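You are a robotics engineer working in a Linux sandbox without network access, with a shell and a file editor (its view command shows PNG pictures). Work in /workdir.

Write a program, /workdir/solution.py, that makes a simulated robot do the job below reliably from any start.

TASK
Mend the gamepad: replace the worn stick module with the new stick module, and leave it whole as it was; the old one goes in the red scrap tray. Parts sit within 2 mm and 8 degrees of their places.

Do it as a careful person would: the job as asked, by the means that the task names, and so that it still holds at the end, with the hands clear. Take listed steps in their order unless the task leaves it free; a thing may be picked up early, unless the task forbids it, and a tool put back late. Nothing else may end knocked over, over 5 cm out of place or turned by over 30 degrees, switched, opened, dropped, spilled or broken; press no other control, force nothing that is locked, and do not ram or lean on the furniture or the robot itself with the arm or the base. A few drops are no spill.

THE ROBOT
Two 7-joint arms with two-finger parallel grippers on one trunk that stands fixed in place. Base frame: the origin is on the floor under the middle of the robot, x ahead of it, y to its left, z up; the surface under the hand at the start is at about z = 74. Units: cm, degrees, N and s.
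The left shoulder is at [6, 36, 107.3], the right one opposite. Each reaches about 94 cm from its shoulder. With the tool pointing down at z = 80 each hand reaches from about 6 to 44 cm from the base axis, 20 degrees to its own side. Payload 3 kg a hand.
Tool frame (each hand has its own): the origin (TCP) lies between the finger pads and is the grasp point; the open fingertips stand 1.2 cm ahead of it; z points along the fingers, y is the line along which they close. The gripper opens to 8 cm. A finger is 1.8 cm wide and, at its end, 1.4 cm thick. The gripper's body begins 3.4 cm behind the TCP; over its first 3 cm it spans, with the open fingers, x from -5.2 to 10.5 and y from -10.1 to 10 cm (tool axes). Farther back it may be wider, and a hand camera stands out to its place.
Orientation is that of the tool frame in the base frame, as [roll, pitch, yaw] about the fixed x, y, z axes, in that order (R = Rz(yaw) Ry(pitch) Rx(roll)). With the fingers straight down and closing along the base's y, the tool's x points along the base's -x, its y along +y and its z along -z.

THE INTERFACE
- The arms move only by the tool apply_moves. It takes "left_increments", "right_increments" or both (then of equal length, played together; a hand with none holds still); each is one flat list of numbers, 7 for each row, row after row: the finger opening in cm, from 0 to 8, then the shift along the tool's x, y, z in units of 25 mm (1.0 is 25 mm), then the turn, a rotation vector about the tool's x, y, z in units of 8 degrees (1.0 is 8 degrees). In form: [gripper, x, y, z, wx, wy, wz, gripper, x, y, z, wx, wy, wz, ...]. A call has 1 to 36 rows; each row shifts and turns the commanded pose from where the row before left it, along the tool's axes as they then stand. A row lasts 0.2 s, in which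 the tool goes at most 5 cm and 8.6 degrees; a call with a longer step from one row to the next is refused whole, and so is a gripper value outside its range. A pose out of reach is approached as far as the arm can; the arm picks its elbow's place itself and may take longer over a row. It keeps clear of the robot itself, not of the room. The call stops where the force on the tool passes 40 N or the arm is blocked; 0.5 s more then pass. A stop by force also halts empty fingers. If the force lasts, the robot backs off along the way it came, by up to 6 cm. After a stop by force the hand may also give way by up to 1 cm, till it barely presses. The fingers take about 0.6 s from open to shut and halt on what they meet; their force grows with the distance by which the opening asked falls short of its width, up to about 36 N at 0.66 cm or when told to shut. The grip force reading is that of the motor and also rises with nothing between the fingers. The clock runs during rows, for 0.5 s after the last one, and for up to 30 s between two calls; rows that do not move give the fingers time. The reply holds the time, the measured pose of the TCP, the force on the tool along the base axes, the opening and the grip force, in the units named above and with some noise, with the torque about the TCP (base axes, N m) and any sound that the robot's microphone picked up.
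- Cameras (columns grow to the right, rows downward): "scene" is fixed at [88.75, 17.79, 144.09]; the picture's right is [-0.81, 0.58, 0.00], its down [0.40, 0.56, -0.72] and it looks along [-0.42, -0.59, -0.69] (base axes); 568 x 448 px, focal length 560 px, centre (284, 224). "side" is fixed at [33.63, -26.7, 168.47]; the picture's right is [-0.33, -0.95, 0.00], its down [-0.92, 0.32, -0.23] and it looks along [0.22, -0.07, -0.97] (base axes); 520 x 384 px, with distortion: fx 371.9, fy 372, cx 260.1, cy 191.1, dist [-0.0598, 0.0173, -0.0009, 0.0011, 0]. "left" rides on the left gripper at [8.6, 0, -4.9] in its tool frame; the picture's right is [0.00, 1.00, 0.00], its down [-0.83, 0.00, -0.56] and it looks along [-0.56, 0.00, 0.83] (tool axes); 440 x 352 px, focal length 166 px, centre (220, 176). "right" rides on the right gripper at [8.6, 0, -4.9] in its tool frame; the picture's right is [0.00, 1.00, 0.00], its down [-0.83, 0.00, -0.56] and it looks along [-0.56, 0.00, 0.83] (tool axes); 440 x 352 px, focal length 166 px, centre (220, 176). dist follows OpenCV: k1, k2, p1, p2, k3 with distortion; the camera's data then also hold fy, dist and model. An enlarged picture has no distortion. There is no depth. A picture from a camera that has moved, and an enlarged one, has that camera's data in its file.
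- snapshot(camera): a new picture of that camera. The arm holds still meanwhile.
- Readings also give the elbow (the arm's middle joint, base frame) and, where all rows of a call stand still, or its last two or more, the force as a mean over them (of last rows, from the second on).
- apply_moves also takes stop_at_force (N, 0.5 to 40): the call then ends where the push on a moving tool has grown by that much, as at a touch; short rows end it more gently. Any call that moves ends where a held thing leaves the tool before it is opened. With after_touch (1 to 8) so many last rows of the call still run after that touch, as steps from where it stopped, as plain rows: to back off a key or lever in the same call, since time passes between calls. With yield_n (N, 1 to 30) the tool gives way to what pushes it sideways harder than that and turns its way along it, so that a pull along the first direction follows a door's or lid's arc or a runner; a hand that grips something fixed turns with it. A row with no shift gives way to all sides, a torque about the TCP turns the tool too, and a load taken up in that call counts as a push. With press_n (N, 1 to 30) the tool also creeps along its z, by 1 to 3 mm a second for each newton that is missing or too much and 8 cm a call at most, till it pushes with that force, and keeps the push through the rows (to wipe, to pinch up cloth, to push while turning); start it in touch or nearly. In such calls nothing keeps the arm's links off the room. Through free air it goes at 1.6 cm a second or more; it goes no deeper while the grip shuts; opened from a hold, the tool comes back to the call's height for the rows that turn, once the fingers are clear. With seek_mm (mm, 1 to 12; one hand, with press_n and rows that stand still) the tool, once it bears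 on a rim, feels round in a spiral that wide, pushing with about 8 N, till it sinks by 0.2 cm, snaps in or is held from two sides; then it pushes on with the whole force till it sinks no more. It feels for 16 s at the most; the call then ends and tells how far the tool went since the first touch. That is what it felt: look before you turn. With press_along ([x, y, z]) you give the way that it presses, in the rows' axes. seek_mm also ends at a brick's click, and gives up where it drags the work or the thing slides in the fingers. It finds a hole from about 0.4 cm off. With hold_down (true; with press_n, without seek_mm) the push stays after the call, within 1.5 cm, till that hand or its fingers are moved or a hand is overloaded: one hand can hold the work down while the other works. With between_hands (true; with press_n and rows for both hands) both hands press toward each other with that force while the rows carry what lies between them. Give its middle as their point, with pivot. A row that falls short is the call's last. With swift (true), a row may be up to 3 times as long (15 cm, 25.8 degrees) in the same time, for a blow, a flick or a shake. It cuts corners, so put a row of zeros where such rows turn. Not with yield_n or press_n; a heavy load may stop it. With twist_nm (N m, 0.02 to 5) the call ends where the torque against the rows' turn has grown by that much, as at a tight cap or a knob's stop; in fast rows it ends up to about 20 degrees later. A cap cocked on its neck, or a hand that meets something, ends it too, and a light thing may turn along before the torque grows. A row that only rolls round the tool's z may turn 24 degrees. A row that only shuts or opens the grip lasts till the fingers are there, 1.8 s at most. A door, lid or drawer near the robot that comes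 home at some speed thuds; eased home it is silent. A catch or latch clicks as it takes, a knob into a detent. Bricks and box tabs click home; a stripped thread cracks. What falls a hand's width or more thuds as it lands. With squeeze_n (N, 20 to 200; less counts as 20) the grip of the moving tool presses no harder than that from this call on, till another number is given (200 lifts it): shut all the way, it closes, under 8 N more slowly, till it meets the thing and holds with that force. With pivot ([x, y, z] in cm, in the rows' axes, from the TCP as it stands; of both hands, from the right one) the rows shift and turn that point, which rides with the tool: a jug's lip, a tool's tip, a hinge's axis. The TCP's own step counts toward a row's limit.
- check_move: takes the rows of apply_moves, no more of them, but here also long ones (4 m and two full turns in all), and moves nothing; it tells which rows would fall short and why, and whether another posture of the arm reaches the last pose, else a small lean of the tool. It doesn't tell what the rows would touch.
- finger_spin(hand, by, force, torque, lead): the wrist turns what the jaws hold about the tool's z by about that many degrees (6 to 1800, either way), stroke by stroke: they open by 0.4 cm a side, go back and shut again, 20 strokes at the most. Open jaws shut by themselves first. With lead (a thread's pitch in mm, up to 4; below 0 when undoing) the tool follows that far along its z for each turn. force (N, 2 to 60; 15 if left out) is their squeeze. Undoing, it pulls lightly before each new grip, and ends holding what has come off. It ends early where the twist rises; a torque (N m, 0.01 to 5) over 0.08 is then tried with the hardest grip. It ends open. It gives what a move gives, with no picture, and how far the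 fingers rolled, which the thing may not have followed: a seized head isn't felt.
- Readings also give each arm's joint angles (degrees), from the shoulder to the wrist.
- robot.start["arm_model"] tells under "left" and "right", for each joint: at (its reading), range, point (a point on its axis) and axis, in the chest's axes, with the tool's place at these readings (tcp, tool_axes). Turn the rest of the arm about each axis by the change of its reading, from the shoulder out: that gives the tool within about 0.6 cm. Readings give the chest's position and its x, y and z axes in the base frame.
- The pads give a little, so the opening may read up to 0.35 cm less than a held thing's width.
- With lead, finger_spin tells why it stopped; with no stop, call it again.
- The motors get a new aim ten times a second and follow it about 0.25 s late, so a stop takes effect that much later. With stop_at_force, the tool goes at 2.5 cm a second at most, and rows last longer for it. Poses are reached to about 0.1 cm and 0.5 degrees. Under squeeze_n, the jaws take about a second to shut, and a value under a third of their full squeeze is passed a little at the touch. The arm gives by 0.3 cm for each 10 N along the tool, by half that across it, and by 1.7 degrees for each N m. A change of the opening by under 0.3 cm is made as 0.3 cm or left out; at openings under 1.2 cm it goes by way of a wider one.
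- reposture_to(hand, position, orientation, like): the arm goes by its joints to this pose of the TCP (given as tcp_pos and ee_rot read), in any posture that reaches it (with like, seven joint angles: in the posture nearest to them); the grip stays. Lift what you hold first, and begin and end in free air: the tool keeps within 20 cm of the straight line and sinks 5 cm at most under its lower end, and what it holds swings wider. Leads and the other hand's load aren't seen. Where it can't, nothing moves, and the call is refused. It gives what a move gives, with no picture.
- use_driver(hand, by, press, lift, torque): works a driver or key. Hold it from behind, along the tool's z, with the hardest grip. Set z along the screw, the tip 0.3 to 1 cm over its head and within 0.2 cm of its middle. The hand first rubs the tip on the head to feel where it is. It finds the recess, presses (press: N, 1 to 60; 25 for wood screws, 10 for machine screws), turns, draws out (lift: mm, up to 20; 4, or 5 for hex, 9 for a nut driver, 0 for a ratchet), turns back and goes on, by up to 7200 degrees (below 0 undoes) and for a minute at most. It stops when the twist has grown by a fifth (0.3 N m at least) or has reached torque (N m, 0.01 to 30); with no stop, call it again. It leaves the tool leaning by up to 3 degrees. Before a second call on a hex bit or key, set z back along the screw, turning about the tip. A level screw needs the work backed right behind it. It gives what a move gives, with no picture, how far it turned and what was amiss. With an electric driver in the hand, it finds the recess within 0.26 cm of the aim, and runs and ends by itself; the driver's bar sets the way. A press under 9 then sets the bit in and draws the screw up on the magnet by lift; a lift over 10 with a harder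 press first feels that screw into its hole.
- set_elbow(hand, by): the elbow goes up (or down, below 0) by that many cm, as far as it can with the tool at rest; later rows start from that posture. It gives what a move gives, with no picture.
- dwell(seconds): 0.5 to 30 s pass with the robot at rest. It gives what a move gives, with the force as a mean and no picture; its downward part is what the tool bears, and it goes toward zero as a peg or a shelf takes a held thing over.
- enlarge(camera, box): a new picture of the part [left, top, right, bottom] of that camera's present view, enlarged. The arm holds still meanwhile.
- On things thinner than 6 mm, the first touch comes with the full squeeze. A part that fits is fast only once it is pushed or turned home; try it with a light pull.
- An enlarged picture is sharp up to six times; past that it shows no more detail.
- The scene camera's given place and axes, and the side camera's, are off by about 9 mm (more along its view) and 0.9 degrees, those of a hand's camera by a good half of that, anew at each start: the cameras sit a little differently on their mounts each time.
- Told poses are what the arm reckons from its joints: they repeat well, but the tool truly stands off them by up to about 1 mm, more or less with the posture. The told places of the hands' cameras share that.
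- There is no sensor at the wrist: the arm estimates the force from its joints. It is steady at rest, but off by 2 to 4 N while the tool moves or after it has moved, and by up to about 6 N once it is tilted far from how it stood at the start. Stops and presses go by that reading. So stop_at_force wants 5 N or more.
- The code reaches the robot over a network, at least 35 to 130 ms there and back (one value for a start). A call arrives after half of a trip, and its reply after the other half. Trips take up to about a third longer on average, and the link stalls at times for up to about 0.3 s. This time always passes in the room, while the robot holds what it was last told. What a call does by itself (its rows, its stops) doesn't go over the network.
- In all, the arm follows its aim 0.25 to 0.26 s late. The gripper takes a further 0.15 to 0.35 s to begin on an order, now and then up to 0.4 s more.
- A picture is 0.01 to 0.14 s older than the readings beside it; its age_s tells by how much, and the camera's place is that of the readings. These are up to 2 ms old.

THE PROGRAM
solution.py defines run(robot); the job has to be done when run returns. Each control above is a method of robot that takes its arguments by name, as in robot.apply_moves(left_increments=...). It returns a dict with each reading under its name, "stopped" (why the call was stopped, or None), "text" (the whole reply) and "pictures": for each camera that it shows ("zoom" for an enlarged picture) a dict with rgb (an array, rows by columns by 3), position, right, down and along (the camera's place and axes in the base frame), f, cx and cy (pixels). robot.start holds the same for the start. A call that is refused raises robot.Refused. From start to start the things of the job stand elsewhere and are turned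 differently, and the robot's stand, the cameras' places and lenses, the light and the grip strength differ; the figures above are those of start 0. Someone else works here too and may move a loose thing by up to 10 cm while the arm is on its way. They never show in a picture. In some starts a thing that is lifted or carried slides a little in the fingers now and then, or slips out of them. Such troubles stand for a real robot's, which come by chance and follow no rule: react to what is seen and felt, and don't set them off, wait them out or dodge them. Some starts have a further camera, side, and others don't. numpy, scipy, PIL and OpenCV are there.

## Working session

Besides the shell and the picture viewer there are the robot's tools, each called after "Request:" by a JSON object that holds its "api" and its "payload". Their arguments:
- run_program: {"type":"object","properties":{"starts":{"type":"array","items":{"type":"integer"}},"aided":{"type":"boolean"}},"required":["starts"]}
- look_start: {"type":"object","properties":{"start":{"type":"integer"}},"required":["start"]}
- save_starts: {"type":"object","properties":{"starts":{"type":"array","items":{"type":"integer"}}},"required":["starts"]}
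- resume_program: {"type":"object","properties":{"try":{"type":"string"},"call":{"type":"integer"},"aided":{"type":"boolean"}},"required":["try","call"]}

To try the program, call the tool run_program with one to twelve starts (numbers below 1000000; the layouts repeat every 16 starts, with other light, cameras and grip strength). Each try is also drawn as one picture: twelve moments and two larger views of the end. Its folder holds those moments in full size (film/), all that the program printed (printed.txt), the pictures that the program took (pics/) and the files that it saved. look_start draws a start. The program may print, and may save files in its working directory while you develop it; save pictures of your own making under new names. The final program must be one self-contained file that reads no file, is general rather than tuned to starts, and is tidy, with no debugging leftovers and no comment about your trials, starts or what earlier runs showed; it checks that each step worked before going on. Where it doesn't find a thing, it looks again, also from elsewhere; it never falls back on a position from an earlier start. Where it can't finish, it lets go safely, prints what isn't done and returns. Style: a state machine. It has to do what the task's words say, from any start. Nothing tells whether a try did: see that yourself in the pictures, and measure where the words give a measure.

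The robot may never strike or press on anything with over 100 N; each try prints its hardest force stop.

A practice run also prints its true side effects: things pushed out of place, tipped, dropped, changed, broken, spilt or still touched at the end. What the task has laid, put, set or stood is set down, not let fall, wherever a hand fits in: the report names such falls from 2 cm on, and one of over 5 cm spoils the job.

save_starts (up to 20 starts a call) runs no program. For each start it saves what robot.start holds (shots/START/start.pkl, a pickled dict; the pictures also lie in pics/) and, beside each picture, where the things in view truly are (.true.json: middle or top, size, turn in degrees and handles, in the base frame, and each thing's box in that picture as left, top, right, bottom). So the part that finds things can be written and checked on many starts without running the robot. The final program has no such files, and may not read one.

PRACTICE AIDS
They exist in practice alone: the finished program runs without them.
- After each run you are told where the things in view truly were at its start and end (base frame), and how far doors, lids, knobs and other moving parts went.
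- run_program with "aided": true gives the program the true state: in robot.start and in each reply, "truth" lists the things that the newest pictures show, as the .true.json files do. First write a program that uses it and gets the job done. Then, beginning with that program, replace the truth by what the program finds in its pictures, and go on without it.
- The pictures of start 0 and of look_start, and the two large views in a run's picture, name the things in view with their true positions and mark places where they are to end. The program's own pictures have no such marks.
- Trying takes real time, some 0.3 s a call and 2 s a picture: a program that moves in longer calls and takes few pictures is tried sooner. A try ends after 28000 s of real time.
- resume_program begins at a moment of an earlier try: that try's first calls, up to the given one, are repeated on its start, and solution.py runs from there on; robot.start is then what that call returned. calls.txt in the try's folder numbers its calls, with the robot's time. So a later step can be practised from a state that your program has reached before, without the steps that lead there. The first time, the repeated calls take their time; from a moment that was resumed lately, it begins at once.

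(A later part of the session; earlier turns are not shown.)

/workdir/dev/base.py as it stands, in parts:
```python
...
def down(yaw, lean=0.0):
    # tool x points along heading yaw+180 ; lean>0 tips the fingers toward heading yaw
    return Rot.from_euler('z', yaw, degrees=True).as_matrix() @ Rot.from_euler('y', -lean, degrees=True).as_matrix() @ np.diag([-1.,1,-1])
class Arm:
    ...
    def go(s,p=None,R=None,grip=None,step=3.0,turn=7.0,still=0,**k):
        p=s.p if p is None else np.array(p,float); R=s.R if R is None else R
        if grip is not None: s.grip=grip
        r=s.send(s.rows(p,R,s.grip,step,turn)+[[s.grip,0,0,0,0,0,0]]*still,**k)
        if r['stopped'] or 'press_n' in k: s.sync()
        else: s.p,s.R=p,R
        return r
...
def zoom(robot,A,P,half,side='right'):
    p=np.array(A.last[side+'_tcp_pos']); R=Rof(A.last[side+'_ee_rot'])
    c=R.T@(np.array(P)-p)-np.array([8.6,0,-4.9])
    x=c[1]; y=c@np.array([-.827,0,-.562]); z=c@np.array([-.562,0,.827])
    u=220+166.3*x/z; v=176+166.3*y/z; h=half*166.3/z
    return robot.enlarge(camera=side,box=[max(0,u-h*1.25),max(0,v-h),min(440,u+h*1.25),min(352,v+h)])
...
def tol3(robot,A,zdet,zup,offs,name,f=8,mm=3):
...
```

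Request:
{"api": "resume_program", "payload": {"try": "007_start0", "call": 108, "aided": true}}

```text
start 0: the program ran to its end; ended at 226 s after 50 calls; force stops 0; side effects: gp module worn is still touched; picture: runs/015_start0/film.png
truly, at the start (base frame, cm): gamepad shell middle [48.5, -26.6, 75.9], turned -104.0 degrees; stick module middle [60.9, -18.2, 76.0], turned -112.0 degrees; faceplate middle [50.5, -27.1, 76.8], turned -104.0 degrees; thumb cap middle [50.0, -25.0, 78.1], turned -104.0 degrees; thumb cap middle [49.1, -28.7, 78.1], turned -104.0 degrees; direction disc middle [52.2, -22.6, 77.7], turned -104.0 degrees; red scrap tray top [65.8, -31.8, 74.4], turned 56.0 degrees; blue plug middle [52.4, -2.4, 74.6], turned -90.0 degrees; blue plug middle [52.4, 2.4, 74.6], turned -90.0 degrees; blue lead middle [41.2, 0.0, 74.3]; orange plug middle [52.4, 8.6, 74.5], turned -90.0 degrees; orange lead middle [41.2, 11.0, 74.3]; pink parts holder middle [60.9, -18.2, 74.5], turned -112.0 degrees; orange plug middle [52.4, 13.4, 74.5], turned -90.0 degrees; green plug middle [52.7, 19.6, 74.6], turned -90.0 degrees; green lead middle [41.2, 22.0, 74.3]
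truly, at the end (base frame, cm): gamepad shell middle [48.1, -26.8, 75.9], turned -105.0 degrees; stick module middle [60.9, -18.2, 76.0], turned -112.0 degrees; stick module middle [48.6, -28.9, 76.8], turned -105.0 degrees; faceplate middle [54.1, -44.1, 74.6], turned -105.0 degrees; direction disc middle [40.0, -48.0, 74.4], turned -104.0 degrees; worn stick module middle [49.7, -25.3, 76.9], turned -105.0 degrees; red scrap tray top [65.8, -31.8, 74.4], turned 56.0 degrees; pink parts holder middle [60.9, -18.2, 74.5], turned -112.0 degrees; red scrap tray middle [65.8, -31.8, 75.0], turned -124.0 degrees; blue plug middle [52.4, 2.4, 74.6], turned -90.0 degrees; blue plug middle [52.4, -2.4, 74.6], turned -90.0 degrees; orange plug middle [52.4, 8.6, 74.5], turned -90.0 degrees; orange plug middle [52.4, 13.4, 74.5], turned -90.0 degrees; blue lead middle [41.2, 0.0, 74.3]; orange lead middle [41.2, 11.0, 74.3]; green lead middle [41.2, 22.0, 74.3]
want 0 0 above [0.01 0.02] end [ 0.01 -0.02] z-det -0.02 [-3.7, 0.7, 6.7] [] 
want 0.07 0 above [0.14 0.03] end [0.03 0.04] z-det 0.51 [0.0, 0.9, 1.5] [] STOP
     press [0.12 0.05] z-det 0.28 [-1.0, 0.3, 0.8] []
     seek 17.3 [ 0.42 -0.08] z-det -0.03 [6.2, 1.2, 5.4] ['the right tool went since the first touch: [0.04, -0.34, 0.0]']
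     T gamepad shell [48.6, -26.6, 75.9] -106.0 0 [74.0, 77.8]
want 0 -0.07 above [ 0.04 -0.05] end [ 0.06 -0.07] z-det 0.66 [0.7, 1.2, 0.3] [] STOP
     press [ 0.06 -0.07] z-det 0.65 [-1.6, 0.6, 7.9] []
     seek 4.1 [0.18 0.29] z-det -0.04 [1.9, -0.7, 1.3] ['the right tool went since the first touch: [-0.35, -0.03, -0.69]', 'stopped in row 4 (right hand): it sank and bears again, or is held from two sides; the commanded pose is now the measured one']
     T gamepad shell [48.3, -26.7, 75.9] -105.0 0 [74.0, 77.8]
want -0.1 0.1 above [-0.09  0.1 ] end [-0.1   0.06] z-det 0.55 [0.4, 0.3, 1.1] [] STOP
     press [-0.09  0.06] z-det 0.54 [0.1, -1.8, 8.1] []
     seek 3.6 [-0.02  0.01] z-det -0.06 [0.8, 1.6, 0.8] ['the right tool went since the first touch: [0.05, -0.07, -0.57]', 'stopped in row 4 (right hand): it sank and bears again, or is held from two sides; the commanded pose is now the measured one']
     T gamepad shell [48.3, -26.7, 75.9] -105.0 0 [74.0, 77.8]
want 0.15 0 above [ 0.19 -0.01] end [0.19 0.01] z-det 0.6 [-0.3, 1.6, 3.6] [] STOP
     press [0.18 0.  ] z-det 0.6 [-1.2, 0.7, 7.5] []
     seek 3.4 [ 0.08 -0.01] z-det -0.05 [-0.6, 0.2, 2.0] ['the right tool went since the first touch: [0.01, 0.1, -0.66]', 'stopped in row 4 (right hand): it sank and bears again, or is held from two sides; the commanded pose is now the measured one']
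     T gamepad shell [48.2, -26.8, 75.9] -105.0 0 [74.0, 77.8]
want 0 -0.2 above [-0.03 -0.21] end [ 0.02 -0.19] z-det 0.62 [-0.2, 0.1, 0.5] [] STOP
     press [ 0.01 -0.22] z-det 0.62 [-2.3, -0.5, 7.9] []
     seek 5.1 [0.07 0.15] z-det -0.07 [-0.9, 0.4, 3.0] ['the right tool went since the first touch: [-0.36, 0.01, -0.68]', 'stopped in row 4 (right hand): it sank and bears again, or is held from two sides; the commanded pose is now the measured one']
     T gamepad shell [48.1, -26.8, 75.9] -105.0 0 [74.0, 77.8]
snapped
```

```bash
cd /workdir; cat dev/base.py > solution.py; cat >> solution.py <<'E'
def run(robot):
    A=Arm(robot,'right'); L=Arm(robot,'left'); A.grip=0; L.grip=0
    L.go(L.p+[0,1,3]); L.go(L.p+[0,8,8])
    tol3(robot,A,77.78,79.7,[(0,0),(0.07,0),(0,-0.07),(-0.1,0.1),(0.15,0),(0,-0.2),(-0.25,0),(0.2,0.2)],'plate')
E
head -12 runs/015_start0/printed.txt
```

```text
want 0 0 above [0.01 0.02] end [ 0.01 -0.02] z-det -0.02 [-3.7, 0.7, 6.7] [] 
want 0.07 0 above [0.14 0.03] end [0.03 0.04] z-det 0.51 [0.0, 0.9, 1.5] [] STOP
     press [0.12 0.05] z-det 0.28 [-1.0, 0.3, 0.8] []
     seek 17.3 [ 0.42 -0.08] z-det -0.03 [6.2, 1.2, 5.4] ['the right tool went since the first touch: [0.04, -0.34, 0.0]']
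     T gamepad shell [48.6, -26.6, 75.9] -106.0 0 [74.0, 77.8]
want 0 -0.07 above [ 0.04 -0.05] end [ 0.06 -0.07] z-det 0.66 [0.7, 1.2, 0.3] [] STOP
     press [ 0.06 -0.07] z-det 0.65 [-1.6, 0.6, 7.9] []
     seek 4.1 [0.18 0.29] z-det -0.04 [1.9, -0.7, 1.3] ['the right tool went since the first touch: [-0.35, -0.03, -0.69]', 'stopped in row 4 (right hand): it sank and bears again, or is held from two sides; the commanded pose is now the measured one']
     T gamepad shell [48.3, -26.7, 75.9] -105.0 0 [74.0, 77.8]
want -0.1 0.1 above [-0.09  0.1 ] end [-0.1   0.06] z-det 0.55 [0.4, 0.3, 1.1] [] STOP
     press [-0.09  0.06] z-det 0.54 [0.1, -1.8, 8.1] []
     seek 3.6 [-0.02  0.01] z-det -0.06 [0.8, 1.6, 0.8] ['the right tool went since the first touch: [0.05, -0.07, -0.57]', 'stopped in row 4 (right hand): it sank and bears again, or is held from two sides; the commanded pose is now the measured one']
```

Request:
{"api": "resume_program", "payload": {"try": "005_start0", "call": 70, "aided": true}}

```text
start 0: the program ran to its end; ended at 106 s after 10 calls; force stops 0; side effects: gp plate is still touched; picture: runs/016_start0/film.png
truly, at the start (base frame, cm): gamepad shell middle [48.5, -26.6, 75.9], turned -104.0 degrees; stick module middle [60.9, -18.2, 76.0], turned -112.0 degrees; faceplate middle [50.5, -27.1, 76.8], turned -104.0 degrees; thumb cap middle [50.0, -25.0, 78.1], turned -104.0 degrees; thumb cap middle [49.1, -28.7, 78.1], turned -104.0 degrees; direction disc middle [52.2, -22.6, 77.7], turned -104.0 degrees; red scrap tray top [65.8, -31.8, 74.4], turned 56.0 degrees; blue plug middle [52.4, -2.4, 74.6], turned -90.0 degrees; blue plug middle [52.4, 2.4, 74.6], turned -90.0 degrees; blue lead middle [41.2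, 0.0, 74.3]; orange plug middle [52.4, 8.6, 74.5], turned -90.0 degrees; orange lead middle [41.2, 11.0, 74.3]; pink parts holder middle [60.9, -18.2, 74.5], turned -112.0 degrees; orange plug middle [52.4, 13.4, 74.5], turned -90.0 degrees; green plug middle [52.7, 19.6, 74.6], turned -90.0 degrees; green lead middle [41.2, 22.0, 74.3]
truly, at the end (base frame, cm): gamepad shell middle [48.9, -25.9, 75.9], turned -105.0 degrees; stick module middle [60.9, -18.2, 76.0], turned -112.0 degrees; stick module middle [49.4, -28.0, 76.8], turned -105.0 degrees; faceplate middle [50.8, -26.4, 76.8], turned -105.0 degrees; direction disc middle [40.0, -48.0, 74.4], turned -104.0 degrees; worn stick module middle [50.4, -24.3, 76.8], turned -105.0 degrees; red scrap tray top [65.8, -31.8, 74.4], turned 56.0 degrees; pink parts holder middle [60.9, -18.2, 74.5], turned -112.0 degrees; red scrap tray middle [65.8, -31.8, 75.0], turned -124.0 degrees; blue plug middle [52.4, -2.4, 74.6], turned -90.0 degrees; blue lead middle [41.2, 0.0, 74.3]; blue plug middle [52.4, 2.4, 74.6], turned -90.0 degrees; orange plug middle [52.4, 8.6, 74.5], turned -90.0 degrees; orange lead middle [41.2, 11.0, 74.3]; orange plug middle [52.4, 13.4, 74.5], turned -90.0 degrees; gamepad leaflet middle [84.6, -31.9, 87.3], turned -94.0 degrees
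want 0 0 above [-0.07 -0.01] end [-0.04 -0.01] z-det 1.35 [0.7, 0.2, 0.5] [] STOP
     press [-0.04 -0.07] z-det 0.19 [-0.3, 0.7, 0.4] []
     seek 5.2 [-0.26 -0.28] z-det -0.11 [-0.9, 2.4, -0.5] ['the right tool went since the first touch: [0.27, 0.13, -0.11]', 'heard: snap', 'stopped in row 4 (right hand): it sank and bears again, or is held from two sides; the commanded pose is now the measured one']
     T gamepad shell [48.9, -25.9, 75.9] -105.0 0 [74.0, 77.8]
snapped
```

```bash
cd /workdir; cat > dev/top.py <<'E'
import pickle,numpy as np,cv2,json,glob
def top(p,z=74,res=5):
    xs=np.arange(100,20,-1/res); ys=np.arange(15,-75,-1/res)
    X,Y=np.meshgrid(xs,ys,indexing='ij'); P=np.stack([X,Y,np.full_like(X,z)],-1)-p['position']
    a=P@p['along']; x=P@p['right']/a; y=P@p['down']/a
    if 'dist' in p:
        k1,k2,p1,p2,k3=p['dist']; r=x*x+y*y; g=1+k1*r+k2*r*r
        x,y=x*g+2*p1*x*y+p2*(r+2*x*x),y*g+p1*(r+2*y*y)+2*p2*x*y
    im=cv2.remap(p['rgb'],(p['cx']+p['f']*x-.5).astype('f4'),(p['cy']+p['f']*y-.5).astype('f4'),cv2.INTER_LINEAR)
    im[a<0]=0
    for v in range(30,100,10): cv2.putText(im,str(v),(0,int((100-v)*res)+4),0,0.35,(255,255,0)); cv2.line(im,(15,int((100-v)*res)),(25,int((100-v)*res)),(255,255,0))
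    for v in range(-70,15,10): cv2.putText(im,str(v),(int((15-v)*res)-10,395),0,0.35,(255,255,0))
    return im
if __name__=='__main__':
    ims=[]
    for i in range(16):
        d=pickle.load(open(f'shots/{i}/start.pkl','rb')); im=top(d['pictures']['side']); cv2.putText(im,str(i),(420,20),0,0.6,(255,255,0)); ims.append(im)
    M=np.vstack([np.hstack(ims[k*4:k*4+4]) for k in range(4)])
    cv2.imwrite('/tmp/a.png',M[...,::-1])
E
python3 dev/top.py
```

```text
(no output)
```

View /tmp/a.png

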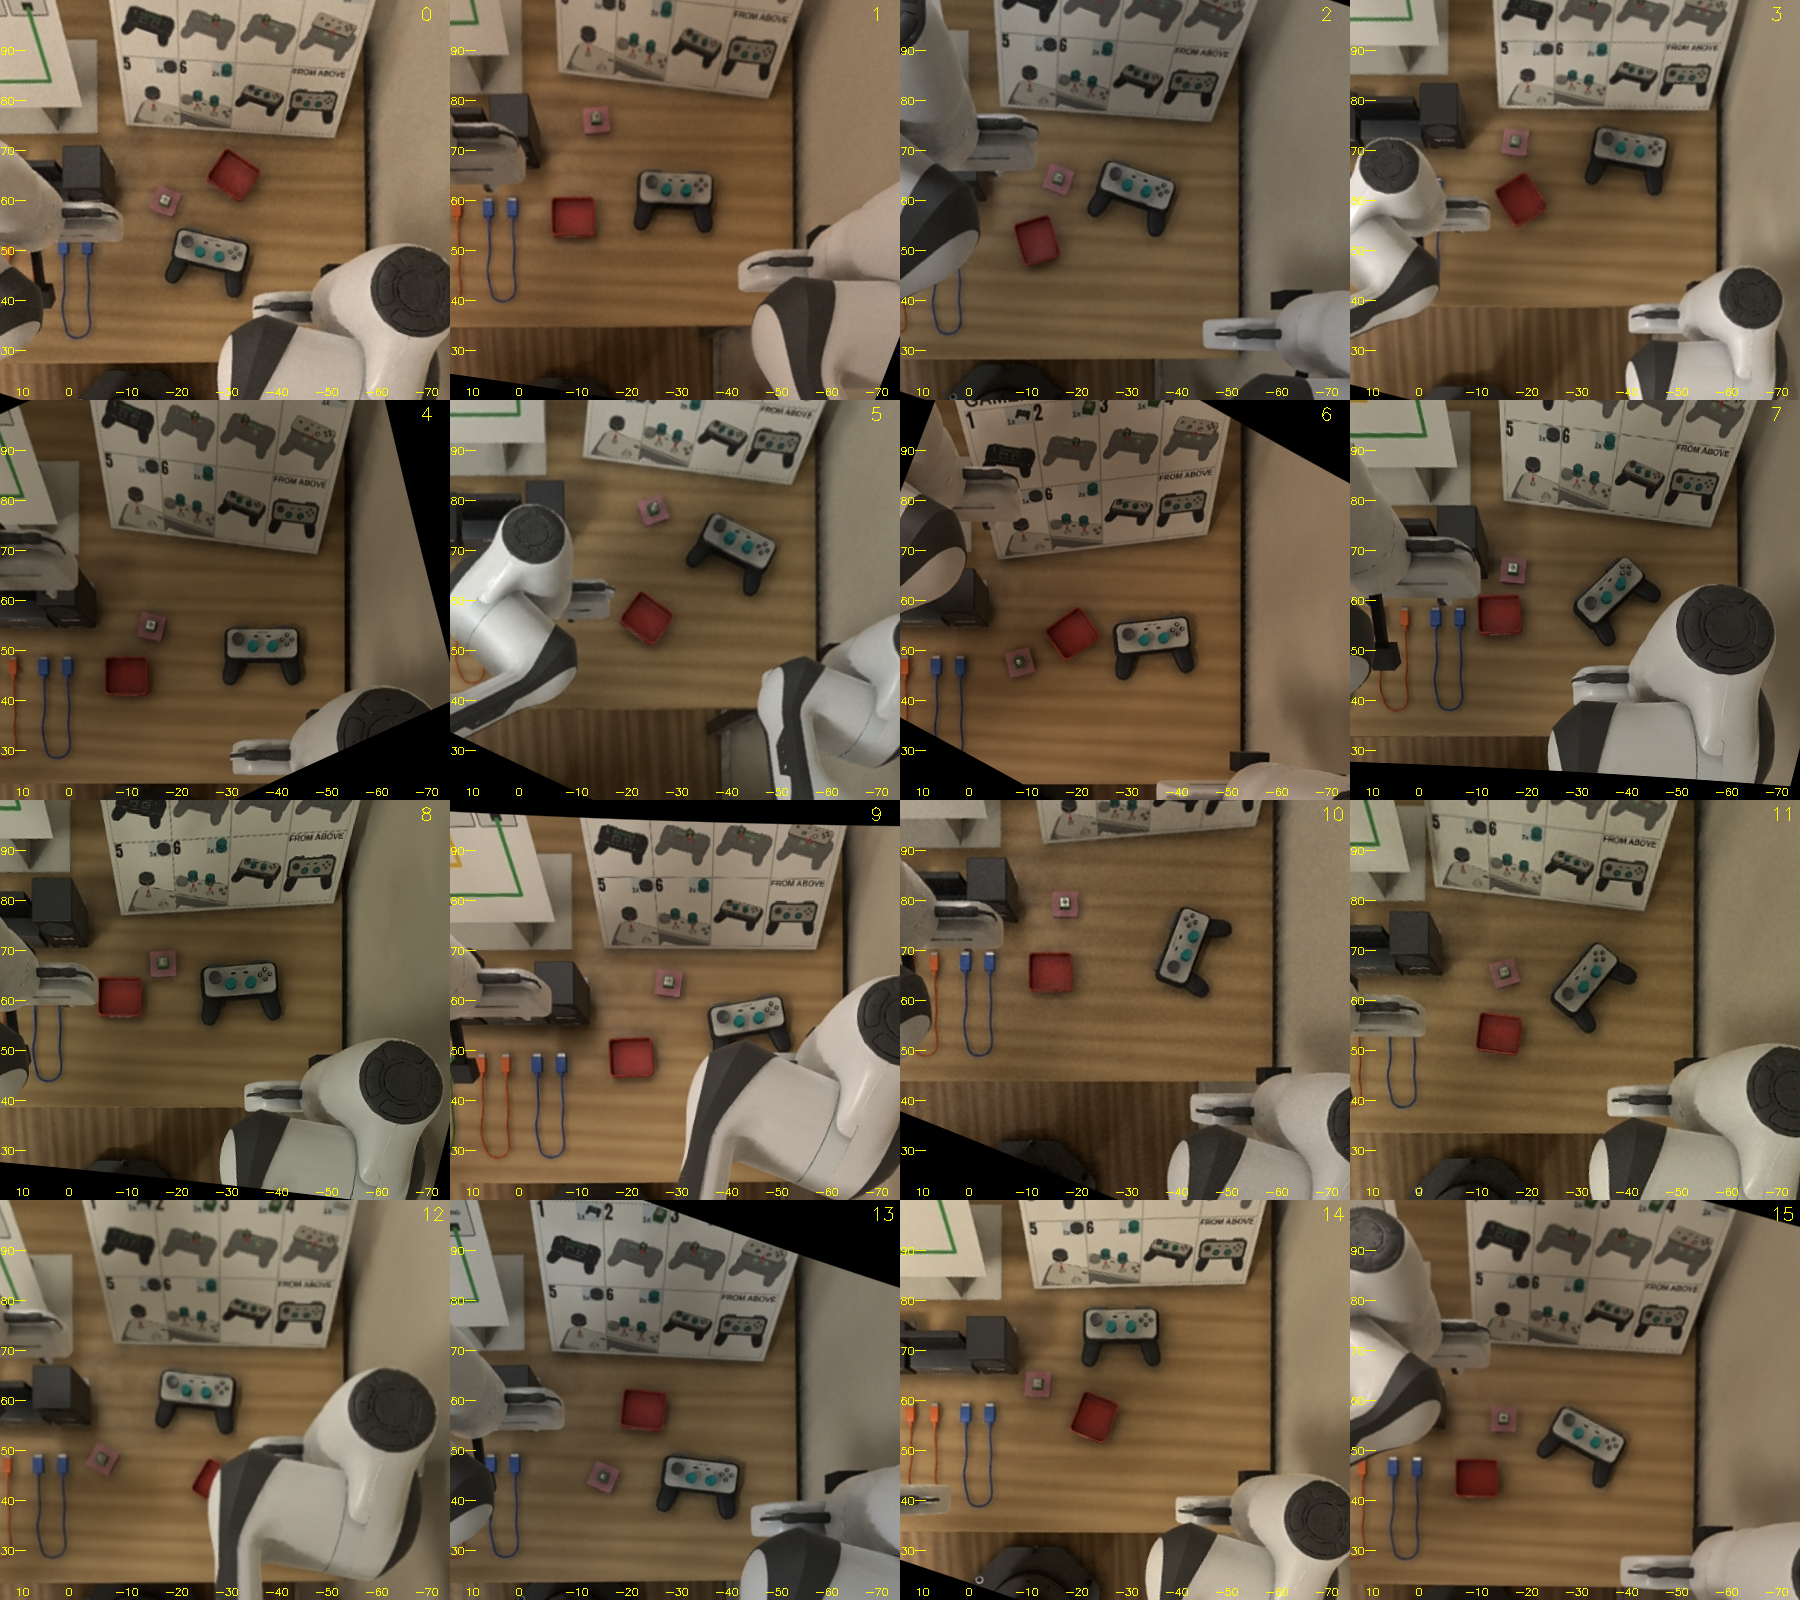

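```bash
cd /workdir; cat >> dev/base.py <<'E'
VIEWS=[]
def view(robot,A,P,half,tag,yaw,h,back=0.0,side=0.0,lean=0.0):
    """camera h above P, `back` behind it"""
    R=down(yaw,lean); Y=down(yaw)
    cam=np.array(P,float)+Y@[back,side,-h]
    A.go(cam-R@[8.6,0,-4.8],R,still=2)
    r=zoom(robot,A,P,half)
    p=dict(r['pictures']['zoom']); p.update(tag=tag,tcp=A.last['right_tcp_pos'],rot=A.last['right_ee_rot'],width=A.last['right_width'],keys=list(r))
    VIEWS.append(p)
def dump(n): pickle.dump(VIEWS,open(n,'wb'))
E
cat dev/base.py > solution.py; cat >> solution.py <<'E'
def run(robot):
    A=Arm(robot,'right'); L=Arm(robot,'left')
    L.go([35,25,105])
    O=np.array([50.45,-27.1,77.2]); U=np.array([-0.242,-0.970,0]); V=np.array([0.970,-0.242,0])
    A.go([42,-30,100])
    for yaw in (-60,-14,30,76,120):
        view(robot,A,O,8,'full',yaw,17,8.6)
        view(robot,A,O,8,'full',yaw,17,2)
    view(robot,A,O,8,'full',76,26,3)
    view(robot,A,O,8,'full',76,15,-1,0,-25)
    view(robot,A,O,8,'full',-14,15,-1,0,-25)
    view(robot,A,O,8,'full',-14,10,14,0,15)
    view(robot,A,O,8,'full',76,10,16,0,15)
    view(robot,A,O+2*U,4,'full',76,11,2)
    view(robot,A,O-2*U,4,'full',76,11,2)
    view(robot,A,O-2*U-1*V,3.5,'full',-14,7.5,13,0,10)
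    M=np.array([60.9,-18.2,76])
    for yaw,h,b in ((-14,14,2),(-14,12,9),(30,14,2),(30,12,9)):
        view(robot,A,M,3.5,'holder',yaw,h,b)
    T=np.array([65.8,-31.8,75.5])
    for yaw,h,b in ((-14,17,4),(30,16,10)):
        view(robot,A,T,6.5,'tray',yaw,h,b)
    dump('v_full.pkl')
    for p in ([35,-30,105],[50,-30,105],[45,-15,105]):
        A.go(p,down(0),still=2); robot.snapshot(camera='right')
    print(VIEWS[0]['keys'])
E
```

```text
(no output)
```

Request:
{"api": "run_program", "payload": {"starts": [0]}}

```text
start 0: the program ran to its end; ended at 67 s after 56 calls; force stops 0; side effects: none; picture: runs/017_start0/film.png
truly, at the start (base frame, cm): gamepad shell middle [48.5, -26.6, 75.9], turned -104.0 degrees; stick module middle [60.9, -18.2, 76.0], turned -112.0 degrees; faceplate middle [50.5, -27.1, 76.8], turned -104.0 degrees; thumb cap middle [50.0, -25.0, 78.1], turned -104.0 degrees; thumb cap middle [49.1, -28.7, 78.1], turned -104.0 degrees; direction disc middle [52.2, -22.6, 77.7], turned -104.0 degrees; red scrap tray top [65.8, -31.8, 74.4], turned 56.0 degrees; blue plug middle [52.4, -2.4, 74.6], turned -90.0 degrees; blue plug middle [52.4, 2.4, 74.6], turned -90.0 degrees; blue lead middle [41.2, 0.0, 74.3]; orange plug middle [52.4, 8.6, 74.5], turned -90.0 degrees; orange lead middle [41.2, 11.0, 74.3]; pink parts holder middle [60.9, -18.2, 74.5], turned -112.0 degrees; orange plug middle [52.4, 13.4, 74.5], turned -90.0 degrees; green plug middle [52.7, 19.6, 74.6], turned -90.0 degrees; green lead middle [41.2, 22.0, 74.3]
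truly, at the end (base frame, cm): gamepad shell middle [48.5, -26.6, 75.9], turned -104.0 degrees; stick module middle [60.9, -18.2, 76.0], turned -112.0 degrees; faceplate middle [50.5, -27.1, 76.8], turned -104.0 degrees; thumb cap middle [50.0, -25.0, 78.1], turned -104.0 degrees; thumb cap middle [49.1, -28.7, 78.1], turned -104.0 degrees; direction disc middle [52.2, -22.6, 77.7], turned -104.0 degrees; red scrap tray top [65.8, -31.8, 74.4], turned 56.0 degrees; green lead middle [41.2, 22.0, 74.3]; blue plug middle [52.4, -2.4, 74.6], turned -90.0 degrees; orange lead middle [41.2, 11.0, 74.3]; blue lead middle [41.2, 0.0, 74.3]; pink parts holder middle [60.9, -18.2, 74.5], turned -112.0 degrees; green plug middle [52.7, 24.4, 74.6], turned -90.0 degrees; green plug middle [52.7, 19.6, 74.6], turned -90.0 degrees; blue plug middle [52.4, 2.4, 74.6], turned -90.0 degrees; orange plug middle [52.4, 13.4, 74.5], turned -90.0 degrees
['stopped', 'text', '2.51 times; it has an f, cx and cy of its own', 'pictures']
```

```bash
cd /workdir; ls runs/017_start0; cat dev/base.py > solution.py; cat >> solution.py <<'E'
def run(robot):
    A=Arm(robot,'right'); L=Arm(robot,'left')
    O=np.array([50.57,-26.65,76.4]); U=np.array([-0.259,-0.966,0]); V=np.array([0.966,-0.259,0])
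    A.go(A.p+[0,0,3])
    for yaw in (-14,30,76,120):
        view(robot,A,O,8,'open',yaw,17,8.6)
        view(robot,A,O,5,'open',yaw,13,2)
    view(robot,A,O,4.5,'open',-14,8.5,13,0,10)
    view(robot,A,O-V*2,9,'open',-14,20,0,0,-25)
    P=np.array([54.1,-44.1,75])
    for yaw,h,b in ((-14,15,2),(-14,14,9),(20,14,5)):
        view(robot,A,P,7.5,'plate',yaw,h,b)
    for yaw,h,b,ln in ((-14,12,2,0),(-14,10,9,0),(20,11,5,0),(-14,6.5,12,10)):
        view(robot,A,[42,-40,75],2.5,'cap',yaw,h,b,0,ln)
    for yaw,h,b in ((0,12,2),(0,10,9)):
        view(robot,A,[40,-48,74.5],2.5,'disc',yaw,h,b)
    dump('v_open.pkl')
E
```

```text
calls.txt
film
film.png
pics
printed.txt
solution.py
v_full.pkl
```

Request:
{"api": "resume_program", "payload": {"try": "007_start0", "call": 91}}

```text
start 0: the program ran to its end; ended at 157 s after 39 calls; force stops 0; side effects: none; picture: runs/018_start0/film.png
truly, at the start (base frame, cm): gamepad shell middle [48.5, -26.6, 75.9], turned -104.0 degrees; stick module middle [60.9, -18.2, 76.0], turned -112.0 degrees; faceplate middle [50.5, -27.1, 76.8], turned -104.0 degrees; thumb cap middle [50.0, -25.0, 78.1], turned -104.0 degrees; thumb cap middle [49.1, -28.7, 78.1], turned -104.0 degrees; direction disc middle [52.2, -22.6, 77.7], turned -104.0 degrees; red scrap tray top [65.8, -31.8, 74.4], turned 56.0 degrees; blue plug middle [52.4, -2.4, 74.6], turned -90.0 degrees; blue plug middle [52.4, 2.4, 74.6], turned -90.0 degrees; blue lead middle [41.2, 0.0, 74.3]; orange plug middle [52.4, 8.6, 74.5], turned -90.0 degrees; orange lead middle [41.2, 11.0, 74.3]; pink parts holder middle [60.9, -18.2, 74.5], turned -112.0 degrees; orange plug middle [52.4, 13.4, 74.5], turned -90.0 degrees; green plug middle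 [52.7, 19.6, 74.6], turned -90.0 degrees; green lead middle [41.2, 22.0, 74.3]
truly, at the end (base frame, cm): gamepad shell middle [48.7, -26.2, 75.9], turned -105.0 degrees; stick module middle [60.9, -18.2, 76.0], turned -112.0 degrees; stick module middle [49.2, -28.3, 76.8], turned -105.0 degrees; faceplate middle [54.1, -44.1, 74.6], turned -105.0 degrees; thumb cap middle [40.9, -44.0, 74.9], turned -104.0 degrees; thumb cap middle [42.0, -40.0, 74.9], turned -104.0 degrees; direction disc middle [40.0, -48.0, 74.4], turned -104.0 degrees; worn stick module middle [50.2, -24.6, 76.8], turned -105.0 degrees; red scrap tray top [65.8, -31.8, 74.4], turned 56.0 degrees; blue plug middle [52.4, 2.4, 74.6], turned -90.0 degrees; blue plug middle [52.4, -2.4, 74.6], turned -90.0 degrees; orange plug middle [52.4, 8.6, 74.5], turned -90.0 degrees; orange plug middle [52.4, 13.4, 74.5], turned -90.0 degrees; blue lead middle [41.2, 0.0, 74.3]; orange lead middle [41.2, 11.0, 74.3]; green plug middle [52.7, 19.6, 74.6], turned -90.0 degrees
```

```bash
cd /workdir; cat > /tmp/t.py <<'E'
import pickle,numpy as np,cv2
from scipy.spatial.transform import Rotation as Rot
V=pickle.load(open('runs/017_start0/v_full.pkl','rb'))+pickle.load(open('runs/018_start0/v_open.pkl','rb'))
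for i,p in enumerate(V[:24:2]):
    R=Rot.from_euler('xyz',p['rot'],degrees=True).as_matrix()
    print(i,(R.T@(p['position']-p['tcp'])).round(3),(R.T@p['along']).round(4),(R.T@p['right']).round(4),p['f'],p['cx'],p['cy'])
ims=[cv2.resize(p['rgb'],(330,264),interpolation=cv2.INTER_AREA) for p in V]
sel=[0,1,6,7,11,13,14,15,17,18,19,22,23,24,25,29,32,33,34,35,37,38,40,42]
for i in sel: cv2.putText(ims[i],str(i),(2,14),0,0.5,(255,255,0))
ims=[ims[i] for i in sel]
cv2.imwrite('/tmp/a.png',np.vstack([np.hstack(ims[k*6:k*6+6]) for k in range(4)])[...,::-1])
print(len(V))
E
python3 /tmp/t.py
```

```text
0 [ 8.553e+00 -5.000e-03 -4.825e+00] [-0.5615  0.0017  0.8275] [ 0.0015  1.     -0.0011] 416.6 219.7 230.0
1 [ 8.543 -0.031 -4.795] [-0.5617  0.0016  0.8274] [ 1.6000e-03  1.0001e+00 -9.0000e-04] 418.3 220.6 229.7
2 [ 8.599 -0.031 -4.755] [-0.5629  0.0014  0.8265] [ 1.900e-03  9.999e-01 -3.000e-04] 416.6 218.7 231.1
3 [ 8.627 -0.025 -4.79 ] [-5.627e-01  5.000e-04  8.267e-01] [1.5e-03 1.0e+00 5.0e-04] 415.9 221.1 230.0
4 [ 8.64  -0.022 -4.8  ] [-0.563   0.0009  0.8265] [ 9.e-04  1.e+00 -4.e-04] 416.3 220.6 231.6
5 [ 8.621 -0.05  -4.815] [-0.5627  0.0011  0.8266] [ 1.6000e-03  1.0001e+00 -4.0000e-04] 511.6 221.5 443.7
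6 [ 8.531 -0.029 -4.805] [-5.617e-01  2.000e-04  8.273e-01] [8.e-04 1.e+00 3.e-04] 324.6 220.8 249.9
7 [ 8.625 -0.059 -4.795] [-5.628e-01  8.000e-04  8.265e-01] [ 1.2e-03  1.0e+00 -1.0e-04] 385.8 205.8 137.8
8 [ 8.629 -0.009 -4.76 ] [-0.5623  0.0011  0.827 ] [ 1.000e-03  9.999e-01 -7.000e-04] 452.7 221.9 379.2
9 [ 8.555 -0.029 -4.78 ] [-0.5617  0.0013  0.8274] [ 1.4e-03  1.0e+00 -7.0e-04] 642.5 222.3 489.9
10 [ 8.574 -0.013 -4.795] [-5.622e-01  6.000e-04  8.270e-01] [ 4.e-04  1.e+00 -6.e-04] 643.9 223.9 492.6
11 [ 8.53  -0.024 -4.8  ] [-5.621e-01  8.000e-04  8.271e-01] [ 8.e-04  1.e+00 -3.e-04] 443.4 223.9 347.2
43
```

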